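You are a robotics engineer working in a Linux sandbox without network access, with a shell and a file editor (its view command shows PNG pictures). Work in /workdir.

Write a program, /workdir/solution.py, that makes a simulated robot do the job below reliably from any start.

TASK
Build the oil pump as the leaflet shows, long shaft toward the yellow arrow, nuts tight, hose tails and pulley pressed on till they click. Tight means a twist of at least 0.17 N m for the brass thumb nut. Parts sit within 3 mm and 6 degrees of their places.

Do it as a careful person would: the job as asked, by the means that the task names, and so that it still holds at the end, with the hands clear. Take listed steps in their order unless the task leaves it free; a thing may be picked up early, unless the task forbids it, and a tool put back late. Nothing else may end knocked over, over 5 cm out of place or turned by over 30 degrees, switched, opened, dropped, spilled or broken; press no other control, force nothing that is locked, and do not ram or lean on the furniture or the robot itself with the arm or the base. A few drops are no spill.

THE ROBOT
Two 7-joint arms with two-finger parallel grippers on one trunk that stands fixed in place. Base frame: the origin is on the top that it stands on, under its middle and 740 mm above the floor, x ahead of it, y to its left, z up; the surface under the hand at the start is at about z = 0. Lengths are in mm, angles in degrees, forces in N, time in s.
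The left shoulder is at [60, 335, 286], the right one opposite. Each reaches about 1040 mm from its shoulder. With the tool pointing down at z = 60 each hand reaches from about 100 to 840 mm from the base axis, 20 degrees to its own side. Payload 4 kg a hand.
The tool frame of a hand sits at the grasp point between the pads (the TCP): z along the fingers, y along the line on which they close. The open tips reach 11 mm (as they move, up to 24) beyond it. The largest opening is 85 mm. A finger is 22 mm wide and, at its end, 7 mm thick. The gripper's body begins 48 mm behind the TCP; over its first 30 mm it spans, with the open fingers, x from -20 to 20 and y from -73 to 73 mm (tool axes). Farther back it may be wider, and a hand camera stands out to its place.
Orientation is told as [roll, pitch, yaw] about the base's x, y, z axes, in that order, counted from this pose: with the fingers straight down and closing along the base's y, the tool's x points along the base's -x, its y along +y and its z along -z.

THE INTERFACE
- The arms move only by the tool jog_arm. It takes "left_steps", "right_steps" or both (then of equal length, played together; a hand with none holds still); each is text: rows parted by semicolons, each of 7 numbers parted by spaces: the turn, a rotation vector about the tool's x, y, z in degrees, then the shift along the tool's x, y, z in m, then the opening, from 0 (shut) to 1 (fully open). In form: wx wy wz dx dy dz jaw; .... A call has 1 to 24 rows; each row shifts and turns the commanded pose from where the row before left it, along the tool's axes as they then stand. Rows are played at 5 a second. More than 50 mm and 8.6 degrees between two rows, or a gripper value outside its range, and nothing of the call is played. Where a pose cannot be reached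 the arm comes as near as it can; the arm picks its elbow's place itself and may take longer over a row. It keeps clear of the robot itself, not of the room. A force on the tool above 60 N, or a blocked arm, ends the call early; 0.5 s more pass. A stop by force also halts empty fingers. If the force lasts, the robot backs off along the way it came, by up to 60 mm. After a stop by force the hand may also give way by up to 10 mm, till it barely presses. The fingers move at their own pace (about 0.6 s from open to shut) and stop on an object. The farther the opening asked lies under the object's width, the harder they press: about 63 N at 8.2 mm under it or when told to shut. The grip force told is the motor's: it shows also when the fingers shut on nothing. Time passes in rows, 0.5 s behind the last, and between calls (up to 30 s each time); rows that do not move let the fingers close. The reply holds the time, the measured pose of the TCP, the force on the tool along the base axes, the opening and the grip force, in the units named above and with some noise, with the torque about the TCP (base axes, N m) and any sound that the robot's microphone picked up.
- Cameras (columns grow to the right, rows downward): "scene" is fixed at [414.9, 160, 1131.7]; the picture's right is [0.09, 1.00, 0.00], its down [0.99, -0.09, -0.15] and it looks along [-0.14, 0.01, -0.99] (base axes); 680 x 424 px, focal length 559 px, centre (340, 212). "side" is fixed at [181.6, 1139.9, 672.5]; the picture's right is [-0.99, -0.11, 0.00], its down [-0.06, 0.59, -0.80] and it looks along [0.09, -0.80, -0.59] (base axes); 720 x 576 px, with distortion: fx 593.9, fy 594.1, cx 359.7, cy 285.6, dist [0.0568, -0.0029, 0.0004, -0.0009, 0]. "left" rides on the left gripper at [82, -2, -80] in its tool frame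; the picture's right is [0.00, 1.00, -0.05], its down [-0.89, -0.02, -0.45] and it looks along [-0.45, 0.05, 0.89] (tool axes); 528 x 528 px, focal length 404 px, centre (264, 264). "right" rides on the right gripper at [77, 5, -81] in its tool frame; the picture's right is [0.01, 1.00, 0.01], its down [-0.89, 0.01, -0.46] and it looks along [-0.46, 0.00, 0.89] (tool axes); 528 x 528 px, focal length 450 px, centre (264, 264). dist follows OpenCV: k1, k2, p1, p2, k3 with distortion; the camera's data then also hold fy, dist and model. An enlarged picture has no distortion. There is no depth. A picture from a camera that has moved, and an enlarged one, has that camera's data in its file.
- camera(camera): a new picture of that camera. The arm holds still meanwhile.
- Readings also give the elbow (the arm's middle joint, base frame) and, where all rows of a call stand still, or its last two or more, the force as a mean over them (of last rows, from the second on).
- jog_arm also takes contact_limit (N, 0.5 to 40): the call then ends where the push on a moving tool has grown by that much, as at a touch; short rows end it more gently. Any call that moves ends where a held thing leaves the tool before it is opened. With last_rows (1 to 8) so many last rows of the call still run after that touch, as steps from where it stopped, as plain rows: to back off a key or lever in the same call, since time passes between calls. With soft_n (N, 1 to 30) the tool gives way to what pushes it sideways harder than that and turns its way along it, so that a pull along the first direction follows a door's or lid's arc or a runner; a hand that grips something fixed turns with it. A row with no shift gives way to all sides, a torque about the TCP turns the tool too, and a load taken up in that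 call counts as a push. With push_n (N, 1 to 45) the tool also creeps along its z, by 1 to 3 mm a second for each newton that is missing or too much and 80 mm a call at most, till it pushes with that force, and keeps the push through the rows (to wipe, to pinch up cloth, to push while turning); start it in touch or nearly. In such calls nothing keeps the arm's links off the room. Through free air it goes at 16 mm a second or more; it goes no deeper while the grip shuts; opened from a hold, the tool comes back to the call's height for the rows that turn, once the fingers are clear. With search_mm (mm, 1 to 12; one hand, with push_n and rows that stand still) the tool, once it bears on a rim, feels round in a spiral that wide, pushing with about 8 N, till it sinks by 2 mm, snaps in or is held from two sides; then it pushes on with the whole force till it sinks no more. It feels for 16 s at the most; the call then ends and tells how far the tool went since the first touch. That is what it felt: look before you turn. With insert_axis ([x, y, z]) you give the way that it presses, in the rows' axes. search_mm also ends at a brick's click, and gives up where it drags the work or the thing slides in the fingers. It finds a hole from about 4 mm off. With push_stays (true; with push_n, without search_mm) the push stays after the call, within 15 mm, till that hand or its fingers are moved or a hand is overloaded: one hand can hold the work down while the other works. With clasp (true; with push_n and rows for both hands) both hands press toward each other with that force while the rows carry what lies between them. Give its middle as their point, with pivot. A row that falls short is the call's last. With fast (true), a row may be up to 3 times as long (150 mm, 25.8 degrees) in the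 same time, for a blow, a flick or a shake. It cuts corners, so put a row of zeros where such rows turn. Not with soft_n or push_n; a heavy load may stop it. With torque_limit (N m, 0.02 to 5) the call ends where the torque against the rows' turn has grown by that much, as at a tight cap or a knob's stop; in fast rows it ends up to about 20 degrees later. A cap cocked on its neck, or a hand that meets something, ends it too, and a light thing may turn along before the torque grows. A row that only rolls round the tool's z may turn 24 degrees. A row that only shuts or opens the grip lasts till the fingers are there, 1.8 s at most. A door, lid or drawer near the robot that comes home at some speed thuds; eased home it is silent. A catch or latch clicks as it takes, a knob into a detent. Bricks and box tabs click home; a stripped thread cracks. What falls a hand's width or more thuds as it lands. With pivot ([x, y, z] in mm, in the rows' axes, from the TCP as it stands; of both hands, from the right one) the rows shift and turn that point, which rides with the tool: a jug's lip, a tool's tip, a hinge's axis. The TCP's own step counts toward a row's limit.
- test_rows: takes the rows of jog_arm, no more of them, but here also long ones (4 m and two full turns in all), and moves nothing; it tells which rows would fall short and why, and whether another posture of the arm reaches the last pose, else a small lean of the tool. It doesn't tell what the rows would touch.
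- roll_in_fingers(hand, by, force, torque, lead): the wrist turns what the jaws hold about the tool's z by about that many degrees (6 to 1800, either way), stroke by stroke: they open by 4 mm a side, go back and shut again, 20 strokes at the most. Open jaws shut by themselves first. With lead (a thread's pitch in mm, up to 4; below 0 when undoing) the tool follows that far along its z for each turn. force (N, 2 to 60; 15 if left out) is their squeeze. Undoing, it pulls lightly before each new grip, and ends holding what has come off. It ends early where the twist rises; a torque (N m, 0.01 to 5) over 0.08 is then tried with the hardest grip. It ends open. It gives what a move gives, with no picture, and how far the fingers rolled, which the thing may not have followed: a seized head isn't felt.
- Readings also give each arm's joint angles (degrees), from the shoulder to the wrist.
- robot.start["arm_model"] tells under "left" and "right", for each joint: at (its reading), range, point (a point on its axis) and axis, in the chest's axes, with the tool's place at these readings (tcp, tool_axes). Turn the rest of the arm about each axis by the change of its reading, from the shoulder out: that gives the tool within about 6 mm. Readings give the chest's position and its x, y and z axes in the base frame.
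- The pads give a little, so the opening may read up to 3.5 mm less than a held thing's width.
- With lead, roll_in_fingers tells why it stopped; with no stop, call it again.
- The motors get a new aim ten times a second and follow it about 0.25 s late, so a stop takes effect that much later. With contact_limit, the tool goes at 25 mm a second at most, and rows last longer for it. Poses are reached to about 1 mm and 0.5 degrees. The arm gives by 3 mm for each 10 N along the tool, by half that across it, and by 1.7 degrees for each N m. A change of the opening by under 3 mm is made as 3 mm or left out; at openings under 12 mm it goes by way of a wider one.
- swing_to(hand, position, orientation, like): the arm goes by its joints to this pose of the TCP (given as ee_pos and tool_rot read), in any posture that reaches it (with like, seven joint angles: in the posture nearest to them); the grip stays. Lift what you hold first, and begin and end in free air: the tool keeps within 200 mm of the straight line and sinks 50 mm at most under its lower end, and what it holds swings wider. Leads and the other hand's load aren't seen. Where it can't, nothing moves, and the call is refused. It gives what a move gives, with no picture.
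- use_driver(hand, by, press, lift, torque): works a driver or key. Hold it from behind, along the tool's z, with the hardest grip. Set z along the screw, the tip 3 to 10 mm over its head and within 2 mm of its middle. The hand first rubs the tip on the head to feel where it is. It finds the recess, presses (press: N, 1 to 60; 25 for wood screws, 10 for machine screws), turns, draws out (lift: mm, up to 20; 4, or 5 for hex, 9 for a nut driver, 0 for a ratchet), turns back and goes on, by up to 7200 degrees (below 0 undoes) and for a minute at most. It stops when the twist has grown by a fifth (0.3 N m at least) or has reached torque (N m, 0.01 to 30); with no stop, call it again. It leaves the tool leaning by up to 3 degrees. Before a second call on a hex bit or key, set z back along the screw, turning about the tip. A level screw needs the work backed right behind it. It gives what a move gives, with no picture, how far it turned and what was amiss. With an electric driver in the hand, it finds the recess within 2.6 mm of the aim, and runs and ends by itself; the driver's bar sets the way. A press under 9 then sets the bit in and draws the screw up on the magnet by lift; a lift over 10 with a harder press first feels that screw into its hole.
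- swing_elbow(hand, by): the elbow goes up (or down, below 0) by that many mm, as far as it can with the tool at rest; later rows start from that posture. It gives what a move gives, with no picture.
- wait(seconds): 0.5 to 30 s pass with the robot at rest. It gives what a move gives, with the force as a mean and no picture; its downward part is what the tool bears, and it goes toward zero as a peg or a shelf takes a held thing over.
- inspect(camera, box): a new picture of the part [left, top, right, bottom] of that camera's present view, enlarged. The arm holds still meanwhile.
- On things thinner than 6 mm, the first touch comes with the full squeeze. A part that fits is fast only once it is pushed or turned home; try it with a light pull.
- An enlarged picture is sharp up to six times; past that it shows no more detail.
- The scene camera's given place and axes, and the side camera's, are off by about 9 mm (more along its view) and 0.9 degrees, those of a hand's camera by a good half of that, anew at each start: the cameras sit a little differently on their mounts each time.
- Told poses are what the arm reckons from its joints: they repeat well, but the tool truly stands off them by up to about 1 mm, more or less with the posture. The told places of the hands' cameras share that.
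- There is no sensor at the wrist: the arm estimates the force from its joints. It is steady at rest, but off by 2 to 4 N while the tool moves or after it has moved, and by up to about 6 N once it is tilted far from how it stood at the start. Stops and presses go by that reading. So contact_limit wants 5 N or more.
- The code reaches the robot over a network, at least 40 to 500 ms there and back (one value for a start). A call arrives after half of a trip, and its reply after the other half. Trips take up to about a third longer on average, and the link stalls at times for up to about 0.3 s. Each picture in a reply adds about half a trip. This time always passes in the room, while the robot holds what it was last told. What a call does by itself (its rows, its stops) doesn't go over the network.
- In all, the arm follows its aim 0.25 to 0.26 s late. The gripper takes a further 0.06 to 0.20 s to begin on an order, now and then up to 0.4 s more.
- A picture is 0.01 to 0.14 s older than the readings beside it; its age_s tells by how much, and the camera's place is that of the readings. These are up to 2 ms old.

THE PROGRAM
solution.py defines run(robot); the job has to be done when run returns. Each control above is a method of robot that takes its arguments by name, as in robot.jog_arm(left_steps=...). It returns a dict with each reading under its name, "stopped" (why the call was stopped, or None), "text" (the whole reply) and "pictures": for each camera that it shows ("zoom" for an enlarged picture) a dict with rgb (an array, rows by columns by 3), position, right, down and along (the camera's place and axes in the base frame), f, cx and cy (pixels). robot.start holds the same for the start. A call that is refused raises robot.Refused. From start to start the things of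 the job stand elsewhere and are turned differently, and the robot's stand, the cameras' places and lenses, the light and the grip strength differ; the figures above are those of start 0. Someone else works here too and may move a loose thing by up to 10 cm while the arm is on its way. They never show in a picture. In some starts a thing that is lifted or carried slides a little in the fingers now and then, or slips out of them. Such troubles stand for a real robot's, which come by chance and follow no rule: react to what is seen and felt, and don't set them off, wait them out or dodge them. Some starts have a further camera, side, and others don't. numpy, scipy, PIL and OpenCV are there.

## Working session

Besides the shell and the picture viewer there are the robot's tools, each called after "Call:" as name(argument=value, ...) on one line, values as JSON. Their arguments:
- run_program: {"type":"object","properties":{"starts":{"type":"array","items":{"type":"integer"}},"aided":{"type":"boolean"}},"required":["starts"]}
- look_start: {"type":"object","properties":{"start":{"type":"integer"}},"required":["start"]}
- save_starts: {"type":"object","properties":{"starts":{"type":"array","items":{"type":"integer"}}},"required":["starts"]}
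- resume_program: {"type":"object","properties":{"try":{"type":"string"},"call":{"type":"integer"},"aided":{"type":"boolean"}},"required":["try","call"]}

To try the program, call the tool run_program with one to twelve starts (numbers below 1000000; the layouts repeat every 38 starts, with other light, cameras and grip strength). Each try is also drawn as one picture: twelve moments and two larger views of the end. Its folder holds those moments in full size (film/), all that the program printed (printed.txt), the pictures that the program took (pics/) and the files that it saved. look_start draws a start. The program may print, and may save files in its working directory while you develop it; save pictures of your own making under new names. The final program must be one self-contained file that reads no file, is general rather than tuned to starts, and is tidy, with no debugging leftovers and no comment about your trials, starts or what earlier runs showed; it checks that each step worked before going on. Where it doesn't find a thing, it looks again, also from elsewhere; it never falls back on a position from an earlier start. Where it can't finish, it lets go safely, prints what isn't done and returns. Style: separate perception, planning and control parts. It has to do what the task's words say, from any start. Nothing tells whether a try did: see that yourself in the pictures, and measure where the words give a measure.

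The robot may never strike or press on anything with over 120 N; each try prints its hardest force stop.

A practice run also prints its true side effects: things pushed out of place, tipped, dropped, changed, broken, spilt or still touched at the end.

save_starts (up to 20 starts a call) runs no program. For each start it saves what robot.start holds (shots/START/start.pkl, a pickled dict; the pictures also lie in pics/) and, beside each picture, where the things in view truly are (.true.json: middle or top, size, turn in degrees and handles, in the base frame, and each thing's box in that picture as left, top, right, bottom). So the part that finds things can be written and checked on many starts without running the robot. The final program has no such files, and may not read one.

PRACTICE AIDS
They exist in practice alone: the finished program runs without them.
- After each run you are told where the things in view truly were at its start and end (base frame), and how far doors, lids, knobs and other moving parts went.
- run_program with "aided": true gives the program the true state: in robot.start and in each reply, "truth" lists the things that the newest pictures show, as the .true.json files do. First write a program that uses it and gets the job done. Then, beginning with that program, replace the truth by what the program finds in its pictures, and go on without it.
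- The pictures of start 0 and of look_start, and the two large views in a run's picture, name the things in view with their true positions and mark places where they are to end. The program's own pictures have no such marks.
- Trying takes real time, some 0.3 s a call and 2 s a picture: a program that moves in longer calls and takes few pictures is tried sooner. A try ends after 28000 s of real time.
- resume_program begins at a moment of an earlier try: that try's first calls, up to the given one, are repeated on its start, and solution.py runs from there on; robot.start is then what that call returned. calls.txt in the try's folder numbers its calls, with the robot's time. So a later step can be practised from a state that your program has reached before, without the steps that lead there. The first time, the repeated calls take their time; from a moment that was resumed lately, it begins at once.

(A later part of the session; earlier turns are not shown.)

```bash
cd /workdir && cat src/80_job.py
```

```text
# ======================================================================================
# The job
# ======================================================================================

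ATTEMPTS = 8              # for each part
PRESS_FORCE = 43.0
NUT_TORQUES = (0.45, 0.3)


class Handling(Workcell):
    """Taking loose parts, and putting them down."""

    def __init__(self, robot):
        super().__init__(robot)
        self.last_seen = {}   # kind: where one went missing

    def miss(self, body, fallen=False):
        """Notes that a part is no longer where it was."""
        self.scene.loose = [other for other in self.scene.loose if np.linalg.norm(other.middle - body.middle) > 6]
        self.last_seen[body.kind] = body.middle
        if fallen:
            self.scene.upset.add(body.kind)

    def choose(self, kind, place):
        """(part, grasp) for the next part of a kind: straight to its place if that goes well, else to the bench."""
        scene = self.scene
        if kind in self.last_seen:
            self.search(self.last_seen.pop(kind), 90, [kind], 4)
        if not any(body.kind == kind and scene.doubted(body) < 2 for body in scene.loose):
            self.search(scene.pump.middle, 500, [kind], 12)
        planners = [GraspPlanner(scene, self.ready_arms, body, place) for body in scene.loose if body.kind == kind]
        options = []
        for direct, planner in itertools.product((True, False), planners):
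            body = planner.moving
            in_the_way = body.skin[:, 2].min() > scene.pump.pose[2, 3] - 15
            extra = 70 * scene.doubted(body) - 200 * in_the_way + 70 * (not direct)
            if all(cost > extra + 50 * (not direct) for cost, _, _ in options):
                grasp = planner.grasp(body, planner.seat_goals if direct else planner.bench_goals)
                options.append((grasp.cost + extra, body, grasp))
        cost, body, grasp = min(options, key=rating, default=(np.inf, None, None))
        if np.isinf(cost):
            for planner in planners:
                self.miss(planner.moving)
            raise Setback(f"no {PARTS[kind].name} was {'within reach' if planners else 'found'}")
        return body, grasp

    def take(self, body, grasp):
        """Looks at a part from close by, grips it and lifts it."""
        scene, arm = self.scene, grasp.arm
        arm.jaw, bench = grasp.opening, scene.bench
        arm.shunned.append(grasp.tool)
        self.go(arm, hovering(grasp.tool))
        expected = grasp.body.at(shifted(grasp.body.pose, (scene.bench - bench) * Z))
        others = scene.bodies(body)
        seen = recognise(expected, self.close_up(arm, expected, 25 if body.kind in GEARS else 14), others)
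        if seen.score < (0.25 if scene.doubted(body) else 0.42):
            scene.doubts.append(body.middle)
            self.miss(body)
            raise Setback(f"the {PARTS[body.kind].name} was not where it had been")
        scene.loose[scene.loose.index(body)] = seen
        if seen.kind != body.kind or gap(seen.pose, expected.pose)[1] > 45:
            arm.shunned.pop()
            seen.lead = 0.3
            raise Setback(f"the {PARTS[body.kind].name} had been mistaken")
        tool = carried_over(grasp.tool, grasp.body, seen)
        arm.approach(tool @ pose(-55 * Z), 20, 12)
        arm.approach(tool, 5, 9)
        if gap(arm.pose, tool)[0] < 3:
            arm.grip(0)
        if not 0.52 * grasp.width < arm.opening < grasp.width + 3:
            arm.grip(grasp.opening)
            arm.move(hovering(tool), 20)
            scene.doubts.append(seen.middle)
            self.miss(seen, fallen=True)
            raise Setback(f"the {PARTS[body.kind].name} was not gripped")
        arm.shunned.pop()
        scene.loose.remove(seen)
        view = self.close_up(arm, seen, 4)
        held, bias = measure_held(seen, view, others, arm.pose, False), pose()
        if is_upright(seen):
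            standing = measure_loose(seen, [view], others)
            held = measure_held(standing, view, others, arm.pose, False)
            if max(gap(held.pose, standing.pose)) < 3:
                bias = inverse(held.pose) @ standing.pose
        arm.load = Load(held.at(inverse(arm.pose) @ held.pose), bias, arm.opening)
        arm.move(shifted(arm.pose, 25 * Z), 6)

    def check_load(self, arm):
        """Measures how the part now sits in the fingers."""
        body = arm.load.body.at(arm.pose @ arm.load.body.pose)
        seen = measure_held(body, self.close_up(arm, body, 8), [self.scene.pump], arm.pose, True)
        if seen.score > 0.25:
            arm.load.body = seen.at(inverse(arm.pose) @ seen.pose)

    def destination(self, arm, place, on_bench=False):
        """Where the part in the hand is best put, on its seat or on the bench; None if it cannot be."""
        held = arm.held()
        planner = GraspPlanner(self.scene, self.ready_arms, held, place)
        goals = planner.bench_goals if on_bench else planner.seat_goals
        return planner.destination(arm, held, arm.pose, arm.opening, goals)[1]

    def put_down(self, arm, place):
        """Sets the part on the bench where it can best be taken again."""
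        goal = self.destination(arm, place, on_bench=True)
        if goal is None:
            raise Setback(f"there was no room to put the {PARTS[arm.load.body.kind].name} down")
        arm.shunned.append(goal.pose @ inverse(arm.load.pose))
        self.go(arm, shifted(goal.pose, 25 * Z) @ inverse(arm.load.pose))
        arm.shunned.pop()
        self.check_load(arm)
        tool = goal.pose @ inverse(arm.load.pose)
        arm.approach(shifted(tool, 12 * Z), 5, 9)
        arm.approach(shifted(tool, -2.5 * Z), 2, 6)
        self.scene.loose.append(goal)
        arm.let_go()

    def fetch(self, kind, place):
        """(arm, goal) once a part of this kind is in a hand in such a way that it can go to its place."""
        for _ in range(4):
            for arm in self.ready_arms:
                if arm.load:
                    self.put_down(arm, place)
            body, grasp = self.choose(kind, place)
            self.take(body, grasp)
            goal = self.destination(grasp.arm, place) if grasp.direct else None
            if goal:
                return grasp.arm, goal
        raise Setback(f"no hand could bring the {PARTS[kind].name} to its place")


class Assembly(Handling):
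    """Fitting the parts to the pump, one after the other."""

    def build(self):
        self.get_ready()
        self.search(self.scene.pump.middle, 500, list(PARTS), 9)
        for kind, part in PARTS.items():
            for place in part.places:
                self.fit(kind, place)

    def fit(self, kind, place):
        """Fetches a part, puts it in, and makes sure by sight and touch that it is home."""
        scene, yaw, trouble = self.scene, None, None
        for _ in range(ATTEMPTS):
            try:
                felt_home = False
                if yaw is None:
                    arm, goal = self.fetch(kind, place)
                    yaw, felt_home = self.insert(arm, place, goal)
                seen = self.examine(arm, kind, place, yaw)
                rise = np.inf if seen is None else scene.pump.local(seen.pose[:3, 3])[2] - PARTS[kind].home
                if not (felt_home and rise < 2):
                    rise = self.drive_home(arm, kind, place, yaw, seen, felt_home)
                if abs(rise) < 2:
                    scene.build_in(kind, place, seen or scene.seat(kind, place, yaw=yaw))
                    return
                stuck, yaw = scene.seat(kind, place, PARTS[kind].home + max(rise, 0), yaw), None
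                if rise > 0 and seen:
                    scene.loose.append(stuck)
                else:
                    self.miss(stuck, fallen=True)
                raise Setback(f"the {PARTS[kind].name} did not go home")
            except Setback as setback:
                trouble = setback
                print(f"Trying again: {setback}.")
                if isinstance(setback, Dropped):
                    self.miss(setback.body, fallen=True)
                    if np.linalg.norm(scene.pump.local(setback.body.pose[:3, 3])[:2] - place) < 8:
                        arm, yaw = self.last_used, scene.yaw_of(setback.body)
        raise trouble

    def insert(self, arm, place, goal):
        """Puts the part in the hand into its place and lets go.  Gives its turn, and whether it was felt to go home."""
        scene, kind, part = self.scene, goal.kind, PARTS[goal.kind]
        for attempt in range(3):
            yaw = scene.yaw_of(goal)
            if kind == "short gear":
                driving = heading(scene.fitted["long gear", SHAFTS[0]][:, 0])
                yaw += wrap(TOOTH_PITCH / 2 - driving - yaw, TOOTH_PITCH)

            def tool_at(height):
                return scene.seat(kind, place, height, yaw).pose @ inverse(arm.load.pose)

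            self.go(arm, tool_at(part.mouth + 22), 100)
            self.check_load(arm)
            if max(gap(tool_at(part.mouth + 22), arm.pose)) < 4 or self.still_fits(arm, place, yaw):
                arm.move(tool_at(part.mouth + 8), 8)
                around = scene.pump.world((*place, min(part.mouth, COVER_TOP)))
                view = self.without_robot(arm.look(around, 50 if goal.reach < 60 else 100), arm, 0)
                scene.anchor(measure_pump(scene.pump, view, [arm.held()]).pose)
                arm.approach(tool_at(part.mouth + 3), 5, 10)
                clicks = arm.clicks
                if self.lower_in(arm, part, tool_at, attempt):
                    if part.fit == "thread":
                        return yaw, self.run_down(arm, place)
                    arm.let_go()
                    return yaw, part.fit == "loose" or part.fit == "snap" and arm.clicks > clicks
                arm.shunned.append(tool_at(part.release))
                arm.move(raised(arm.pose, tool_at(part.mouth + 22)[2, 3]), 8)
            goal = self.destination(arm, place)
            if goal is None:
                break
        raise Setback(f"the {part.name} did not go in")

    def still_fits(self, arm, place, yaw):
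        """Whether a part that has slid in the fingers can still be seated with this turn."""
        held = arm.held()
        planner = GraspPlanner(self.scene, self.ready_arms, held, place)
        tool = self.scene.seat(held.kind, place, planner.part.release, yaw).pose @ inverse(arm.load.pose)
        return bool(planner.seat_goals(held, arm.pose)) and np.isfinite(planner.release_cost(arm, tool, arm.opening))

    def lower_in(self, arm, part, tool_at, attempt):
        """Lowers the part into what guides it, feeling for the way.  Tells whether it is in far enough to let go."""
        clicks = arm.clicks

        def height():
            return self.scene.pump.local(arm.held().pose[:3, 3])[2]

        def pressed():
            return arm.clicks > clicks or height() < part.release + (0.3 if part.fit == "tight" else -3)

        low_enough = {"loose": part.home + 1.5, "thread": part.mouth - 2.5}.get(part.fit, part.mouth - 3)
        arm.approach(tool_at(part.release - 1.5), 3, 8)
        for radius in (2.5, 4, 5.5):
            if height() < low_enough or part.fit != "loose" and radius > 2.5 and height() < part.mouth - 0.7:
                break
            arm.wiggle(arm.held().middle, radius, {TOOTH_PITCH: 20, 180: 2, 360: 2}.get(part.period, 0))
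            arm.approach(shifted(arm.pose, Z * (part.release - 1.5 - height())), 3, 8)
        if part.fit in ("tight", "snap"):
            arm.press(PRESS_FORCE if height() < part.mouth + 0.5 + attempt else 15, pressed)
        return height() < low_enough + 0.5 + attempt

    def run_down(self, arm, place):
        """Starts the nut in the fingers on its stud, screws it down and leaves it.  Tells whether it came tight."""
        centre, start = arm.held().middle, arm.pose
        forward = plan_stroke(self.scene, arm, start)[1]
        arm.play([bearing_down(arm.kinematics, spun(start, centre, -angle), 2)
                  for angle in np.arange(0, min(forward, 190) + 1, 8)])
        arm.relax()
        arm.load = None
        return self.tighten(arm, place)

    def tighten(self, arm, place):
        """Turns the nut between the fingers, stroke by stroke, until the twist rises twice in a row."""
        pump, width, tight = self.scene.pump, 25 * self.scene.pump.scale, False
        arm.grip(width + 8)
        arm.move(pose(pump.world((*place, COVER_TOP + 12)) + fingertip(width) * Z,
                      turn_onto(arm.aim[:3, 2], -Z) @ arm.aim[:3, :3]), 5)
        back, forward = plan_stroke(self.scene, arm, arm.aim)
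        stroke = np.clip(forward - back - 20, 40, 280)
        arm.roll(back)
        for turned in np.arange(0, 10 * 360, stroke):
            torque, begin = NUT_TORQUES[int(turned > 7 * 360)], arm.aim
            arm.grip(0)
            if not arm.roll(stroke, torque_limit=torque):
                tight = not arm.roll(20, 2, torque_limit=torque)
            arm.grip(width + 8)
            if tight:
                break
            arm.roll(20 - (heading((inverse(begin) @ arm.aim)[:, 0]) + 20) % 360)
            if max(gap(arm.aim, begin)) > 0.5:
                arm.move(begin)
        arm.rise(45)
        return tight

    def examine(self, arm, kind, place, yaw):
        """The part as it is seen at its place, or None.  A second look is taken from another side."""
        scene = self.scene
        for look in range(2):
            seat = scene.seat(kind, place, yaw=yaw)
            if look or arm is not self.last_used or gap(arm.pose, seat.pose)[0] > 200:
                arm.jaw = 40.0
                self.go(arm, max(calibration_poses(scene, arm.kinematics, 70), key=lambda tool: gap(tool, arm.pose)[1]))
            view = self.close_up(arm, seat, max(15, 50 - seat.reach))
            scene.anchor(measure_pump(scene.pump, view, [seat]).pose)
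            seat = scene.seat(kind, place, yaw=yaw)
            seen = measure_seated(seat, view, [scene.pump.at(shifted(scene.pump.pose, -Z))])
            if seen.score > 0.33 and (kind != "bush" or is_bronze(view, seen.world(circle(8.2, 13.9)))):
                return seen
        return None

    def drive_home(self, arm, kind, place, yaw, seen, felt_home):
        """Presses or screws a part home.  Gives how far above home it is then felt; below it if it is not there."""
        scene, part = self.scene, PARTS[kind]
        if kind == "bush" and seen is None:
            return -np.inf
        force = PRESS_FORCE if part.fit in ("tight", "snap") else 22
        rise = max(self.press_on(scene.seat(kind, place, yaw=yaw), crown, force) for crown in part.crowns)
        if part.fit == "thread" and rise > -2 and (rise > 2 or not felt_home):
            self.tighten_anew(scene.seat(kind, place, part.home + rise), place)
            rise = self.press_on(scene.seat(kind, place), part.crowns[0], force)
        return rise

    def press_on(self, seat, crown, force):
        """Presses on a point of a part's top with shut fingers.  Gives how far above home that point then is."""
        scene, part, pump = self.scene, PARTS[seat.kind], self.scene.pump
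        _, tool, arm = min(((*plan_touch(scene, arm, [seat.world(crown)], 0), arm) for arm in self.ready_arms),
                           key=lambda option: option[0] - 12 * (option[2] is self.last_used))
        if tool is None:
            raise Setback(f"no hand could press on the {part.name}")
        arm.jaw = 0.0
        self.go(arm, shifted(tool, (part.mouth - part.home + 20) * Z), 100)
        tool = scene.pump.pose @ inverse(pump.pose) @ tool
        arm.grip(0)
        clicks = arm.clicks

        def rise():
            return (arm.pose[2, 3] - tool[2, 3]) / pump.scale

        arm.approach(shifted(tool, -3 * Z), 3, 8)
        if rise() > -2.5:
            arm.press(force, lambda: arm.clicks > clicks or rise() < (-3 if part.fit == "snap" else 0.3))
        felt = rise()
        arm.rise(50)
        return felt

    def tighten_anew(self, nut, place):
        """Backs a nut off a little, so that its thread can catch, and screws it down again."""
        scene = self.scene
        planner = GraspPlanner(scene, self.ready_arms, nut, place)
        grasp, pump = planner.grasp(nut, planner.seat_goals), scene.pump
        if np.isinf(grasp.cost):
            raise Setback("no hand could reach the nut")
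        arm = grasp.arm
        goal = planner.destination(arm, nut, grasp.tool, grasp.width, planner.seat_goals)[1]
        tool = pose(nut.pose[:3, 3], goal.pose[:3, :3]) @ inverse(nut.pose) @ grasp.tool
        arm.jaw = grasp.width + 8
        self.go(arm, shifted(tool, 50 * Z), 100)
        if not arm.approach(scene.pump.pose @ inverse(pump.pose) @ tool, 5, 9):
            arm.rise(50)
            raise Setback("the fingers did not get round the nut")
        back, forward = plan_stroke(scene, arm, arm.aim)
        arm.roll(forward)
        arm.grip(0)
        arm.roll(back - forward)
        if not self.tighten(arm, place):
            raise Setback("the nut did not come tight")

    def unfinished(self):
        fitted = self.scene.fitted if self.scene else {}
        return [part.name for kind, part in PARTS.items() for place in part.places if (kind, place) not in fitted]

    def clear_hands(self):
        """Puts down what is still held, and takes the hands away from the work."""
        for arm in self.ready_arms:
            for _ in range(3):
                if arm.load:
                    with contextlib.suppress(Setback):
                        self.put_down(arm, PARTS[arm.load.body.kind].places[0])
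            if arm.load:
                with contextlib.suppress(Setback):
                    arm.approach(resting(arm.held(), self.scene.bench).pose @ inverse(arm.load.pose), 5, 7)
                    arm.let_go()
        if self.last_used:
            idle = self.other(self.last_used)
            self.last_used.travel(plan_parking(self.scene, self.last_used, swept_spheres(idle.kinematics, [idle.joints])))


def run(robot):
    job = Assembly(robot)
    try:
        job.build()
        print("The oil pump is built.")
    except (Setback, robot.Refused) as trouble:
        print(f"Stopped: {trouble}. Not fitted: {', '.join(job.unfinished())}.")
    job.clear_hands()
```

```bash
cd /workdir && cat src/70_cell.py
```

```text
class Workcell:
    """Both arms and what they know of the bench: moving about, and looking for things."""

    def __init__(self, robot):
        self.robot = robot
        self.arms = {hand: Arm(robot, hand) for hand in HANDS}
        self.scene = None
        self.last_used = None

    @property
    def ready_arms(self):
        return [arm for arm in self.arms.values() if arm.pump_pose is not None]

    def other(self, arm):
        return next(other for other in self.arms.values() if other is not arm)

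    def go(self, arm, goal, above_bench=150.0):
        """Brings a hand to a pose in free air, after the other arm has made way."""
        scene, idle = self.scene, self.other(arm)
        route = plan_route(scene, arm, goal, scene.bench + above_bench)
        if idle is self.last_used or arm_gap(swept_spheres(idle.kinematics, [idle.joints]), route.spheres) < 50:
            retreat = plan_parking(scene, idle, route.spheres)
            if arm_gap(retreat.spheres, swept_spheres(arm.kinematics, [arm.joints])) < 25:
                arm.travel(plan_parking(scene, arm, retreat.spheres))
                route = plan_route(scene, arm, goal, scene.bench + above_bench)
            idle.travel(retreat)
        self.last_used = arm
        if arm.pump_pose is not None:
            scene.anchor(arm.pump_pose)
        if not arm.travel(route):
            arm.shunned.append(goal)
            raise Setback(f"the {arm.hand} hand did not get where it was sent")

    def without_robot(self, view, arm=None, margin=8):
        """The view with the arms, and the fingers of the hand that took it, marked as of no use."""
        for each in self.arms.values():
            centres, radii = each.spheres()
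            view.hide_spheres(centres[:UPPER_ARM + 3] if each is arm else centres, radii + margin)
        if arm:
            view.usable &= ~view.cover([arm.fingers()], margin / 2)
        return view

    def close_up(self, arm, body, margin):
        return self.without_robot(arm.look(body.middle, body.reach + margin), arm, 0)

    def get_ready(self):
        """Finds the pump's base and lets each hand measure it."""
        pictures = self.robot.start["pictures"]
        for attempt in range(3):
            if not self.ready_arms:
                if attempt:
                    pictures = {name: self.robot.camera(camera=name)["pictures"][name] for name in pictures}
                self.find_pump(pictures)
            for arm in sorted(self.arms.values(), key=lambda arm: gap(arm.pose, self.scene.pump.pose)[0]):
                if arm not in self.ready_arms:
                    with contextlib.suppress(Setback):
                        self.calibrate(arm, 105 - 25 * attempt)
        if not self.ready_arms:
            raise Setback("the pump's base could not be measured")

    def find_pump(self, pictures):
        views = {name: self.without_robot(View(picture), self.arms.get(name), 12) for name, picture in pictures.items()}
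        evidence = [View(picture) for picture in pictures.values()]
        score, x, y, yaw = spot_pump(evidence)
        for arm, swing in itertools.product(self.arms.values(), (1, -2)):
            if score > 0.14:
                break
            rotation = turn(X * (-25 if arm.hand == "left" else 25) * swing) @ arm.pose[:3, :3]
            arm.move(pose(arm.pose[:3, 3], rotation))
            evidence.append(arm.look())
            score, x, y, yaw = spot_pump(evidence)
        if score == 0:
            raise Setback("the pump's base was not found")
        shoulders = [arm.kinematics.shoulder for arm in self.arms.values()]
        self.scene = scene = Scene(Body("base", pose((x, y, 28), turn(Z * yaw)), 0.96), shoulders)
        for name in sorted(views, key=lambda name: name != "scene"):
            free = bare_bench(views[name], scene.relief.likely_bench(scene.bench))
            scene.relief.carve(views[name], free, scene.bench, 8 if name in HANDS else 20)
        scene.relief.lower([scene.pump.middle, 0 * X] + shoulders, (150, 130, 130, 130), (0, 0, 0, 0))
        for arm in self.arms.values():
            centres, radii = arm.spheres()
            scene.relief.lower(centres, radii + 20, centres[:, 2] - radii - 20)

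    def calibrate(self, arm, spin):
        """Measures the base, by sight and touch, together with the seat of this hand's camera."""
        scene = self.scene
        left, middle, right = calibration_poses(scene, arm.kinematics, spin)
        arm.jaw, views, pad_views = 30.0, [], []
        for tool in sorted([left, right], key=arm.reluctance) + [middle]:
            self.go(arm, tool, 160)
            arm.grip(arm.jaw)
            views.append(self.without_robot(arm.look(scene.pump.middle, 90), arm))
            pads = Body("pads", arm.pose, shape=pads_shape(arm.opening))
            pad_views.append((arm.look(pads.middle, 32), pads))
        results = [(*calibrate(views, scene.pump, *pair, 15), pair) for pair in pad_views]
        base, correction, pair = max(results, key=lambda result: result[0].score)
        if base.score < 0.5:
            raise Setback("the pump's base was not recognised")
        scene.pump, arm.correction, arm.jaw = base, correction, 8.0
        _, tool = plan_touch(scene, arm, base.world([(0, 24, 0), (0, -24, 0)]), arm.jaw)
        if tool is not None:
            self.go(arm, shifted(tool, 60 * Z), 100)
            arm.move(shifted(tool, 7 * Z), 20)
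            if not arm.approach(shifted(tool, -8 * Z), 1.5, 6):
                arm.press(6, lambda: arm.pose[2, 3] < tool[2, 3] - 8)
                felt = base.at(shifted(base.pose, Z * (arm.pose[2, 3] - tool[2, 3])))
                result = calibrate(views, felt, *pair, 0.01)
                if result[0].score > base.score - 0.15:
                    scene.pump, arm.correction = result
            arm.rise(60)
        arm.pump_pose = scene.pump.pose

    def watch(self, arm):
        """Takes a sharp view from where the hand is, and brings the scene up to date with it."""
        scene = self.scene
        arm.rest()
        view = self.without_robot(arm.look_sharply(), arm, 4)
        bare = bare_bench(view, scene.relief.likely_bench(scene.bench))
        if bare.any():
            Finder(view, bare, scene).update()
        known = view.cover([scene.pump] + scene.loose, 12) & view.usable
        scene.relief.carve(view, bare | known, scene.bench, 2)
        return view

    def search(self, centre, spread, kinds, most_views):
        """Looks over the bench, first near a centre, until all parts of these kinds are known."""
        scene, grid = self.scene, self.scene.relief.grid
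        points = grid.points(scene.bench)
        away = np.linalg.norm((points - centre)[..., :2], axis=-1)
        interest = np.exp(-away / spread) + 0.01 * np.exp(-away / 500)
        for count in range(most_views):
            if all(map(scene.knows_all, kinds)):
                break
            low = morph(scene.relief.height < 100, cv2.MORPH_DILATE, 3)
            weights = interest * np.where(low, 1.0, 0.1) * morph(scene.relief.bench, cv2.MORPH_DILATE, 8)
            target = points[np.unravel_index(ndimage.gaussian_filter(weights, 10).argmax(), grid.shape)]
            options, distance = [], min(490, 280 + spread + 60 * count)
            for arm in self.ready_arms:
                merit, tool = plan_vantage(scene, arm, target, distance, points[::3, ::3].reshape(-1, 3),
                                           weights[::3, ::3].ravel())
                options.append((merit + 8 * (arm is self.last_used), arm, tool))
            _, arm, tool = max(options, key=rating)
            interest[np.linalg.norm(points - target, axis=-1) < 130] *= 0.4
            if tool is not None:
                arm.jaw = WIDEST
                arm.shunned.append(tool)
                with contextlib.suppress(Setback):
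                    self.go(arm, tool, 250)
                view = self.watch(arm)
                view.usable = morph(view.usable, cv2.MORPH_ERODE, 25)
                interest[view.shows(view.project(points), 60) & (unit(view.eye - points)[..., 2] > 0.65)] *= 0.08
```

```bash
cd /workdir && cat src/28_measure.py src/30_detect.py src/25_fit.py
```

```text
def refit(body, views, spread, reaches, others=(), about=None):
    """The body at the pose that suits the views; `spread` is its freedom in the frame `about`."""
    about = pose(body.middle) if about is None else about
    relative = inverse(about) @ body.pose

    def arrange(change):
        moved = body.at(about @ nudge(change) @ relative)
        return [(moved, view) for view in views]

    found = arrange(fit_edges(arrange, spread, reaches, others))[0][0]
    shares, counts = np.array([edge_support(found, view, others) for view in views]).T
    found.score = float(shares @ counts / max(counts.sum(), 12))
    return found


def best(bodies):
    return max(bodies, key=lambda body: body.score)


def locate_base(view, rough, scales):
    """The pump's base in one view, from a pose that may be off by 30 mm and 12 degrees."""
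    edges = EdgeField(view, rough.middle, 170, 0.6)
    guess = best(edges.slide(Body("base", rough.pose @ pose(rotation=turn(Z * yaw)), scale, shape=rough.shape), 30)
                 for yaw in range(-12, 13, 2) for scale in scales)
    return refit(guess, [view], (3, 3, 10, 1, 1, 2), (3, 2, 1.2, 0.8))


def locate_pads(view, pads):
    """The pads where they seem to be if the camera sat as told."""
    edges = EdgeField(view, pads.middle, 50, 2.5)
    sight = unit(pads.middle - view.eye)
    guesses = [edges.slide(pads.at(shifted(pads.pose, sight * depth)), 14) for depth in range(-20, 21, 4)]
    return refit(best(guesses), [view], (4, 4, 4, 0.5, 0.5, 0.5), (1.5, 1, 0.6, 0.3))


def calibrate(views, rough, pads_view, pads, height_doubt):
    """The base, and how the hand's camera really sits, from views round the base and one of the pads."""
    sightings = [locate_base(view, rough, (0.9, 0.925, 0.95, 0.975, 1.0, 1.03)) for view in views]
    sightings.append(locate_pads(pads_view, pads))
    spread = np.r_[30, 30, height_doubt, 10, 0.04, 5, 5, 5, 0.5, 0.5, 0.5, np.full(3 * len(views), 0.15)]

    def arrange(values):
        base = Body("base", rough.pose @ pose(values[:3], turn(Z * values[3])), rough.scale + values[4])
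        correction = nudge(values[5:11])
        pairs = [(base, view.seen_from(shifted(view.told @ correction, wobble)))
                 for view, wobble in zip(views, values[11:].reshape(-1, 3))]
        return pairs + [(pads, pads_view.seen_from(pads_view.told @ correction))]

    def misses(values):
        pixels = [view.project(body.world(seen.shape.edges[::20, :3]))
                  - raw.project(seen.world(seen.shape.edges[::20, :3]))
                  for (body, view), raw, seen in zip(arrange(values), views + [pads_view], sightings) if seen.score > 0.4]
        return np.concatenate([miss.ravel() for miss in pixels] + [values / spread])

    begin = least_squares(misses, 0 * spread, x_scale=spread, loss="soft_l1", max_nfev=60).x
    values = fit_edges(arrange, spread, (1, 0.7, 0.4, 0.3), begin=begin)
    base = arrange(values)[0][0]
    base.score = min(edge_support(*pair)[0] for pair in arrange(values))
    return base, nudge(values[5:11])


def resting(body, height):
    """The body raised or lowered until it touches a level support."""
    return body.at(shifted(body.pose, Z * (height - body.skin[:, 2].min())))


def overturned(body, axis):
    """The body turned by half a turn about one of its own axes, through its middle."""
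    middle = pose(body.shape.middle * body.scale)
    return body.at(body.pose @ middle @ pose(rotation=turn(axis * 180)) @ inverse(middle))


def is_upright(body):
    return abs(body.axis[2]) > 0.999


def measure_loose(body, views, others, doubt=0.0):
    """A resting thing measured anew; it may be `doubt` mm from where it was thought to be."""
    if doubt:
        edges = EdgeField(views[-1], body.middle, body.reach + doubt + 4, 60 / (body.reach + 15))
        body = edges.slide(body, doubt, others)
    reaches = (4, 2.5, 1.5, 0.8, 0.4) if body.reach > 60 else (2, 1.2, 0.7, 0.4)
    if is_upright(body):
        return refit(body, views, (2, 2, 0.1, 0.02, 0.02, 4), reaches, others)
    about = pose(body.middle, turn_onto(Z, body.axis) @ turn(Z * heading(body.axis)))
    found = refit(body, views, (0.3, 2, 2, 4, 1, 5), reaches, others, about)
    slip = views[-1].at_height(views[-1].project(found.middle), body.middle[2]) - found.middle
    return found.at(shifted(found.pose, slip))


def recognise(body, view, others):
    """What a close view shows in the place of a body seen from afar: that, or what is easily taken for it."""
    floor = body.skin[:, 2].min()
    guesses = [body]
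    if body.kind in GEARS:
        guesses = [resting(Body(kind, body.pose, body.scale), floor) for kind in GEARS]
    elif body.kind == "cover":
        guesses.append(overturned(body, Z))
    elif body.kind == "nut" and is_upright(body):
        guesses.append(overturned(body, X))
    elif body.kind == "hose tail":
        guesses.append(resting(body.at(body.pose @ pose(rotation=turn(Z * 30))), floor))
    found = best(measure_loose(guess, [view], others, 9) for guess in guesses)
    if found.score < 0.6 and (not is_upright(body) or PARTS[body.kind].period >= 180):
        found = best([found] + [measure_loose(body.at(spun(body.pose, body.middle, angle)), [view], others, 14)
                                for angle in range(-20, 21, 4)])
    propped = refit(found, [view], (3, 3, 3, 6, 6, 6), (2, 1.5, 1, 0.7, 0.4), others)
    distance, angle = np.linalg.norm(propped.middle - found.middle), angle_between(propped.axis, found.axis)
    if propped.score > found.score + 0.08 and (distance > 3 or angle > 4):
        return propped
    found.score = max(found.score, propped.score)
    return found


def measure_held(body, view, others, tool, may_have_slid):
    """A part in the fingers measured anew: it can slide and turn between the pads."""
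    pads = tool @ pose(17 * Z)

    def fitted(guess):
        return refit(guess, [view], (2, 1, 2, 0.5, 3, 3), (2.5, 1.5, 0.8, 0.4, 0.25), others, pads)

    def merit(guess):
        return guess.score - 0.05 - 0.012 * np.linalg.norm(guess.middle - body.middle)

    if not may_have_slid:
        return fitted(body)
    sight = pose(body.middle, turn_onto(tool[:3, 2], body.middle - view.eye) @ tool[:3, :3])
    kept = refit(body, [view], (1, 1, 0.03, 0.5, 0.1, 0.5), (1.2, 0.7, 0.4, 0.25), others, sight)
    guesses = [body]
    if kept.score < 0.75:
        slides = itertools.product(range(-9, 10, 3), range(-4, 13, 2), np.arange(-3, 4) * 240 / (body.reach + 10))
        moved = [body.at(pads @ nudge((x, 0, z, 0, pitch, 0)) @ inverse(pads) @ body.pose) for x, z, pitch in slides]
        guesses += sorted(moved, key=lambda guess: -edge_support(guess, view, others, 1.0)[0])[:8]
    slid = max(map(fitted, guesses), key=merit)
    return slid if merit(slid) > kept.score or np.linalg.norm((kept.middle - body.middle) @ tool[:3, ::2]) > 1 else kept


def measure_seated(seat, view, others):
    """The part that is seen on its seat or on its way into it."""
    part = PARTS[seat.kind]
    spins = (0, 20, 40) if seat.kind == "hose tail" else (0,)
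    options = []
    for rise, spin in itertools.product(np.arange(0, min(part.mouth - part.home, 25), 3.0), spins):
        guess = seat.at(seat.pose @ pose(rise * Z, turn(Z * spin)))
        options.append(refit(guess, [view], (0.15, 0.15, 2, 0.5, 0.5, 4), (2, 1.2, 0.7, 0.4), others, guess.pose))
    found = best(options)
    return found if found.score > best(options[:len(spins)]).score + 0.05 else best(options[:len(spins)])


def is_bronze(view, points):
    """Whether the view shows metal rather than green paint at most of these points."""
    red, green, _ = sample(view.rgb, view.project(points)[None])[0].astype(float).T
    return np.mean(red > green) > 0.6


def measure_pump(pump, view, others):
    return refit(pump, [view], (1, 1, 0.1, 0.01, 0.01, 0.03), (1.5, 0.9, 0.5, 0.3), others, pump.pose)


def materials(view, bare):
    """Masks of the materials, told by their colours against the bench round them."""
    logs = np.log(cv2.GaussianBlur(view.rgb.astype(np.float32), (0, 0), 1.3) + 10)
    weight = bare[::8, ::8].astype(np.float32)
    bench = cv2.GaussianBlur(logs[::8, ::8] * weight[..., None], (0, 0), 10) + 1e-3 * np.median(logs[bare], axis=0)
    bench /= cv2.GaussianBlur(weight, (0, 0), 10)[..., None] + 1e-3
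    logs -= cv2.resize(bench, bare.shape[::-1])
    (red, blue), light = np.moveaxis(tint(logs), -1, 0), logs[..., 1]
    masks = {"wood": (red > 0.03) & (red - blue < 0.3) & (light < -0.25),
             "green": red < -0.25,
             "black": (blue - red > 0.08) & (red > -0.3) & (light < -0.35),
             "steel": (blue - red > 0.07) & (red > -0.27) & (light > -0.6),
             "bright": (blue - red > 0.07) & (red > -0.27) & (light > -0.33),
             "brass": (red - blue > 0.35) | (blue < -0.15) & (red > -0.25)}
    return {name: mask & view.usable & ~bare for name, mask in masks.items()}


def lying_poses(kind, tilt):
    """The rotations in which a thing is tried at this tilt."""
    period = PARTS[kind].period if kind in PARTS else 180
    step, upright = 3 if SHAPES[kind].reach > 60 else 6, tilt % 180 == 0
    yaws = np.arange(0, (period or step) if upright else 360, step)
    rolls = (0, period / 2) if period and not upright else (0,)
    return [turn(Z * yaw) @ turn(Y * tilt) @ turn(Z * roll) for yaw in yaws for roll in rolls]


@dataclass(frozen=True)
class Family:
    """Things that look alike from afar."""
    kinds: tuple
    material: str
    size: float               # of the patch of material that gives one away
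    least_share: float        # of the material in that patch
    lookalikes: tuple         # other things of that colour


FAMILIES = (
    Family(("block",), "wood", 170, 0.2, ("robot", "base")),
    Family(("cover",), "green", 110, 0.3, ("base",)),
    Family(("case",), "steel", 130, 0.18, ("robot", "base")),
    Family(("pulley",), "black", 44, 0.25, ("robot", "base", "block", "cover")),
    Family(GEARS, "steel", 36, 0.15, ("robot", "bolts", "case", "cover")),
    Family(("nut", "hose tail", "bush"), "brass", 26, 0.15, ("arrow",)),
    Family(("dowel",), "bright", 9, 0.15,
           ("robot", "bolts", "case", "cover", "pulley", "long gear", "short gear", "nut", "hose tail", "bush")),
)


class Finder:
    """Finds the loose things in one view, and brings the scene up to date."""

    def __init__(self, view, bare, scene):
        self.view, self.bare, self.scene = view, bare, scene
        self.masks = materials(view, bare)
        self.density = view.pixels_per_mm(view.at_height(view.centre, scene.bench))

    def update(self):
        view, scene = self.view, self.scene
        scene.loose = [body for body in scene.loose if not self.gone(body)]
        trim = [Body(kind, scene.pump.pose, scene.pump.scale) for kind in ("arrow", "bolts")]
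        for family in FAMILIES:
            kinds = [kind for kind in family.kinds if scene.lacks(kind)]
            if kinds:
                known = [body for body in trim + scene.built() + scene.bodies() if body.kind in family.lookalikes]
                known += [body for body in scene.built() if body.kind in family.kinds]
                mask = self.masks[family.material] & ~view.cover(known, 2.5)
                for pixel in self.candidates(mask, family):
                    self.explain(pixel, kinds, mask, family)

    def box(self, mask, size):
        """The mask's area in square mm within a square of this size round each pixel."""
        side = round(size * self.density) | 1
        return cv2.boxFilter(mask.astype(np.float32), -1, (side, side), borderType=cv2.BORDER_CONSTANT) * size ** 2

    def candidates(self, mask, family):
        """Pixels in the middle of patches of the mask that have the bench, or what is known, all round them."""
        view, size = self.view, family.size
        ground = (self.bare | view.cover(self.scene.bodies(), 8)) & view.usable
        share = self.box(self.box(mask, size), size / 2) * 4 / size ** 4
        inner = self.box(view.usable, size + 24)
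        surrounded = (self.box(ground, size + 70) - self.box(ground, size + 24)
                      > (0.35 if size > 50 else 0.55) * (self.box(view.usable, size + 70) - inner))
        side = round(size * self.density / 2) | 1
        highest = share == cv2.dilate(share, np.ones((side, side), np.uint8))
        share *= highest & surrounded & (inner > 0.55 * (size + 24) ** 2)
        for _ in range(14):
            _, top, _, pixel = cv2.minMaxLoc(share)
            if top < family.least_share:
                break
            cv2.circle(share, pixel, int(0.8 * max(size, 20) * self.density), 0, -1)
            yield np.array(pixel, float)

    def shown(self, body):
        return self.view.shows(self.view.project(body.world(body.shape.surface))).mean()

    def gone(self, body):
        return self.shown(body) > 0.5 and self.bare[self.view.cover([body])].mean() > 0.4

    def explain(self, pixel, kinds, mask, family):
        """Enters the thing that lies at a pixel, if any, in the scene."""
        view, scene = self.view, self.scene
        spot = view.at_height(pixel, scene.bench) if family.size > 50 else scene.ground_along(view, pixel)
        sight = np.linspace(view.at_height(pixel, scene.bench), view.at_height(pixel, spot[2] + 90), 25)
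        known = [body for body in scene.loose if body.kind in family.kinds and body.distance(sight).min() < 3]
        others = [body for body in scene.bodies() if body not in known]
        reach = max(SHAPES[kind].reach for kind in kinds)
        near = np.linalg.norm(view.pixels() - pixel, axis=-1) < 1.2 * reach * view.pixels_per_mm(spot)
        mask = mask & near & ~view.cover([body for body in others if body.kind in family.kinds], 1)
        options, mirrors, shade = [], family.material in ("steel", "bright"), mask.astype(np.float32)

        def consider(guess, doubt, bonus):
            body = measure_loose(guess, [view], others, doubt)
            merit = self.merit(body, mask, mirrors, others)
            if merit:
                options.append((merit + bonus, body))

        for body in known:
            if body.kind in kinds:
                consider(body, 6, 0.05 + body.lead)
        leeway = 12 + reach / (2 if reach > 100 else 6)
        edges = EdgeField(view if mirrors else view.marked(mask), spot, 1.4 * reach + leeway,
                          1.1 if reach < 60 else 40 / reach)
        for tilts, bonus in ((USUAL_TILTS, 0.05), (ODD_TILTS, 0.0)):
            if tilts is ODD_TILTS and (kinds == ["dowel"] and "dowel" not in scene.upset
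                                       or any(merit > 1.45 for merit, _ in options)):
                break
            for kind, tilt in [(kind, tilt) for kind in kinds for tilt in tilts.get(kind, ())]:
                guesses = [edges.slide(self.laid(kind, rotation, pixel, spot), leeway, others)
                           for rotation in lying_poses(kind, tilt)]
                for guess in () if mirrors else guesses:
                    guess.score *= sample(shade, view.project(guess.skin)[None]).mean() ** 2
                likeliest = best(guesses)
                consider(likeliest, 0, bonus)
                if 70 < tilt < 110:
                    consider(best(guess for guess in guesses if guess.axis @ likeliest.axis < -0.5), 0, bonus)
        if options:
            merit, found = max(options, key=rating)
            rivals = [rival for rival, body in options if body.kind != found.kind]
            found.lead = min(0.2, merit - max(rivals, default=0))
            if self.shown(found) > (0.6 if family.size > 50 else 0.8):
                scene.loose = [body for body in scene.loose if body not in known] + [found]

    def laid(self, kind, rotation, pixel, spot):
        """A thing that rests at the spot's height and has its middle on the pixel's line of sight."""
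        body = Body(kind, pose(spot, rotation), self.scene.pump.scale)
        in_block = kind == "dowel" and rotation[2, 2] > 0.99 and 12 < spot[2] - self.scene.bench < 24
        body = resting(body, spot[2] - BLOCK_SOCKET * body.scale * in_block)
        return body.at(shifted(body.pose, self.view.at_height(pixel, body.middle[2]) - body.middle))

    def merit(self, body, mask, mirrors, others):
        """How well a body explains the edges and a patch of its material; 0 if it is not to be believed."""
        view = self.view
        patch = view.cover([body]) & view.usable
        ring = view.cover([body], 22) & ~view.cover([body], 10) & view.usable
        if self.shown(body) < 0.3 or not ring.any():
            return 0.0
        filled, explained = mask[patch].mean(), mask[patch].sum() / max(mask.sum(), 1)
        ground = (self.bare | view.cover(others, 8))[ring].mean()
        least = 0.42 if mirrors or body.reach > 60 else np.clip(1.05 - filled * explained ** 0.5, 0.25, 0.6)
        if body.kind == "block" or body.kind == "dowel" and body.pose[2, 3] > self.scene.bench + 3:
            least = 0.3
        if (body.score < least or filled < 0.1 or explained < 0.5
                or self.bare[patch].mean() > 0.35 or ground < 0.5
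                or min(other.distance(body.middle[None])[0] for other in others) < 0.5):
            return 0.0
        return body.score + explained * (1.0 if mirrors else filled)


def visible_edges(body, view, others=()):
    """The body's edge samples, in its own frame, that this view should show."""
    rows = body.shape.outline(body.local(view.eye))
    points = body.world(rows[:, :3])
    across = np.linalg.norm(np.cross(rows[:, 3:] @ body.pose[:3, :3].T, unit(points - view.eye)), axis=1)
    seen = view.shows(view.project(points), 2) & (across > 0.3)
    sight = unit(body.middle - view.eye)
    for other in others:
        offset = other.middle - view.eye
        if seen.any() and np.linalg.norm(np.cross(offset, sight)) < other.reach + body.reach:
            seen[seen] = ~other.hides(points[seen], view.eye)
    return rows[seen]


def edge_pixels(body, view, rows):
    """Pixels and unit normals of edge samples."""
    pixels = view.project(body.world(rows[:, :3]))
    along = unit(view.project(body.world(rows[:, :3] + 0.2 * rows[:, 3:])) - pixels)
    return pixels, along[:, ::-1] * (1, -1)


def edges_across(view, pixels, normals, reach):
    """Offsets and strengths of the four clearest picture edges on each normal, within `reach` pixels."""
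    step = 1.0 if reach < 16 else 2.0
    count = int(reach / step) + 2
    offsets = np.arange(-count, count + 1) * step
    lines = pixels[:, None] + offsets[:, None] * normals[:, None]
    sideways = 1.5 * step * normals[:, None, ::-1] * (1, -1)
    image = view.smooth(0.8 * step)
    left, middle, right = (sample(image, lines + k * sideways) for k in (-1, 0, 1))
    profile = (left + middle + right) / 3
    slope = np.linalg.norm(profile[:, 2:] - profile[:, :-2], axis=-1) / 2
    before, here, after = slope[:, :-2], slope[:, 1:-1], slope[:, 2:]
    askew = np.linalg.norm(right - left, axis=-1)[:, 2:-2] / 3
    strength = np.where((here >= before) & (here > after), np.maximum(here - 1.2 * askew, 0), 0)
    place = offsets[2:-2] + step * 0.5 * (after - before) / np.maximum(2 * here - before - after, 1e-6)
    order = np.argsort(-strength, axis=1)[:, :4]
    strength = np.take_along_axis(strength, order, 1)
    return np.where(strength > 0, np.take_along_axis(place, order, 1), 1e3), strength


def clarity(strength):
    """How much an edge of this strength counts, from 0 to 1."""
    return strength ** 2 / (strength ** 2 + 3.5 ** 2)


def edge_support(body, view, others=(), tolerance=0.3):
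    """The share of the body's expected edges that the picture has, and how many were expected."""
    rows = visible_edges(body, view, others)
    if len(rows) < 6:
        return 0.0, len(rows)
    slack = max(1.0, tolerance * view.pixels_per_mm(body.middle))
    offsets, strength = edges_across(view, *edge_pixels(body, view, rows), 2 * slack)
    return float((clarity(strength) * np.exp(-0.5 * (offsets / slack) ** 4)).max(1).mean()), len(rows)


def fit_edges(arrange, spread, reaches, others=(), begin=None):
    """Finds the parameters at which model edges lie on picture edges.

    `arrange(parameters)` gives (body, view) pairs, `spread` is each parameter's expected
    size, and `reaches` are the search distances in mm of the successive rounds.
    """
    spread = np.asarray(spread, float)
    values = np.zeros(len(spread)) if begin is None else np.array(begin, float)
    for reach in reaches:
        matches = []
        for body, view in arrange(values):
            rows = visible_edges(body, view, others)
            if len(rows) < 6:
                matches.append(None)
                continue
            pixels, normals = edge_pixels(body, view, rows)
            density = view.pixels_per_mm(body.middle)
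            span = max(2.0, reach * density)
            offsets, strength = edges_across(view, pixels, normals, span)
            merit = clarity(strength) * np.sqrt(strength / (strength[:, :1] + 1e-6))
            matches.append((rows[:, :3], pixels, normals / span, offsets / span, merit))
        found = [m for m in matches if m]
        if not found:
            break

        def travel(trial):
            return np.concatenate([((view.project(body.world(m[0])) - m[1]) * m[2]).sum(1)
                                   for (body, view), m in zip(arrange(trial), matches) if m])

        jacobian = np.column_stack([travel(values + step) / 0.01 for step in np.diag(0.01 * spread)])
        offsets, merit = (np.vstack([m[k] for m in found]) for k in (3, 4))
        change = np.zeros(len(spread))
        for width in (0.7, 0.55, 0.45, 0.35, 0.3, 0.25):
            weights = merit / (1 + ((offsets - (jacobian @ change)[:, None]) / width) ** 2) ** 2
            pick = weights.argmax(1)[:, None]
            weight = np.take_along_axis(weights, pick, 1)[:, 0] / (2 * width) ** 2
            target = np.take_along_axis(offsets, pick, 1)[:, 0]
            change = np.linalg.solve(jacobian.T * weight @ jacobian + np.eye(len(spread)),
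                                     jacobian.T @ (weight * target) - values / spread)
        values = values + change * spread
    return values


class EdgeField:
    """Edge strength by direction in a window of a view, for sliding outlines over it."""
    DIRECTIONS = 8

    def __init__(self, view, point, radius, density):
        self.view = view
        native = view.pixels_per_mm(point)
        self.zoom = min(1.5, density / native)
        self.density = native * self.zoom
        half = int(radius * self.density) + 4
        self.origin = view.project(point) - half / self.zoom
        window = np.stack(np.meshgrid(*[np.arange(2 * half + 1)] * 2), -1) / self.zoom + self.origin
        image = sample(view.smooth(max(0.6, round(0.6 / self.zoom, 1))), window)
        gx, gy = (cv2.Sobel(image, cv2.CV_32F, *order, scale=1 / 8) for order in ((1, 0), (0, 1)))
        xx, yy, xy = (gx * gx).sum(-1), (gy * gy).sum(-1), (gx * gy).sum(-1)
        strength = np.sqrt(np.hypot(xx - yy, 2 * xy))
        crisp = clarity(1.3 * np.maximum(strength - 0.8 * cv2.GaussianBlur(strength, (0, 0), 2.0), 0))
        crisp *= view.shows(window)
        doubled = np.arctan2(2 * xy, xx - yy)
        layers = []
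        for k in range(self.DIRECTIONS):
            aligned = crisp * np.maximum(np.cos(doubled - 2 * np.pi * k / self.DIRECTIONS), 0) ** 2
            layers.append(cv2.GaussianBlur(aligned.astype(np.float32), (0, 0), 0.6))
        self.layers = np.array(layers)

    def slide(self, body, distance, others=(), most=140):
        """The body moved, at its height, to where its outline suits the picture best."""
        rows = visible_edges(body, self.view, others)
        if len(rows) < 10:
            return Body(body.kind, body.pose, body.scale, 0.0, body.shape)
        pixels, normals = edge_pixels(body, self.view, rows[::1 + len(rows) // most])
        cells = np.rint((pixels - self.origin) * self.zoom).astype(int)
        bins = np.rint(np.arctan2(normals[:, 1], normals[:, 0]) / np.pi * self.DIRECTIONS).astype(int)
        span, size = int(distance * self.density) + 1, self.layers.shape[1]
        total = np.zeros((2 * span + 1, 2 * span + 1), np.float32)
        for (u, v), k in zip(cells.tolist(), (bins % self.DIRECTIONS).tolist()):
            if span <= u < size - span and span <= v < size - span:
                total += self.layers[k, v - span:v + span + 1, u - span:u + span + 1]
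        shift = (np.array(cv2.minMaxLoc(total)[3]) - span) / self.zoom
        anchor = body.world(rows[:, :3].mean(0))
        moved = self.view.at_height(self.view.project(anchor) + shift, anchor[2])
        return Body(body.kind, shifted(body.pose, moved - anchor), body.scale, total.max() / len(cells), body.shape)
```

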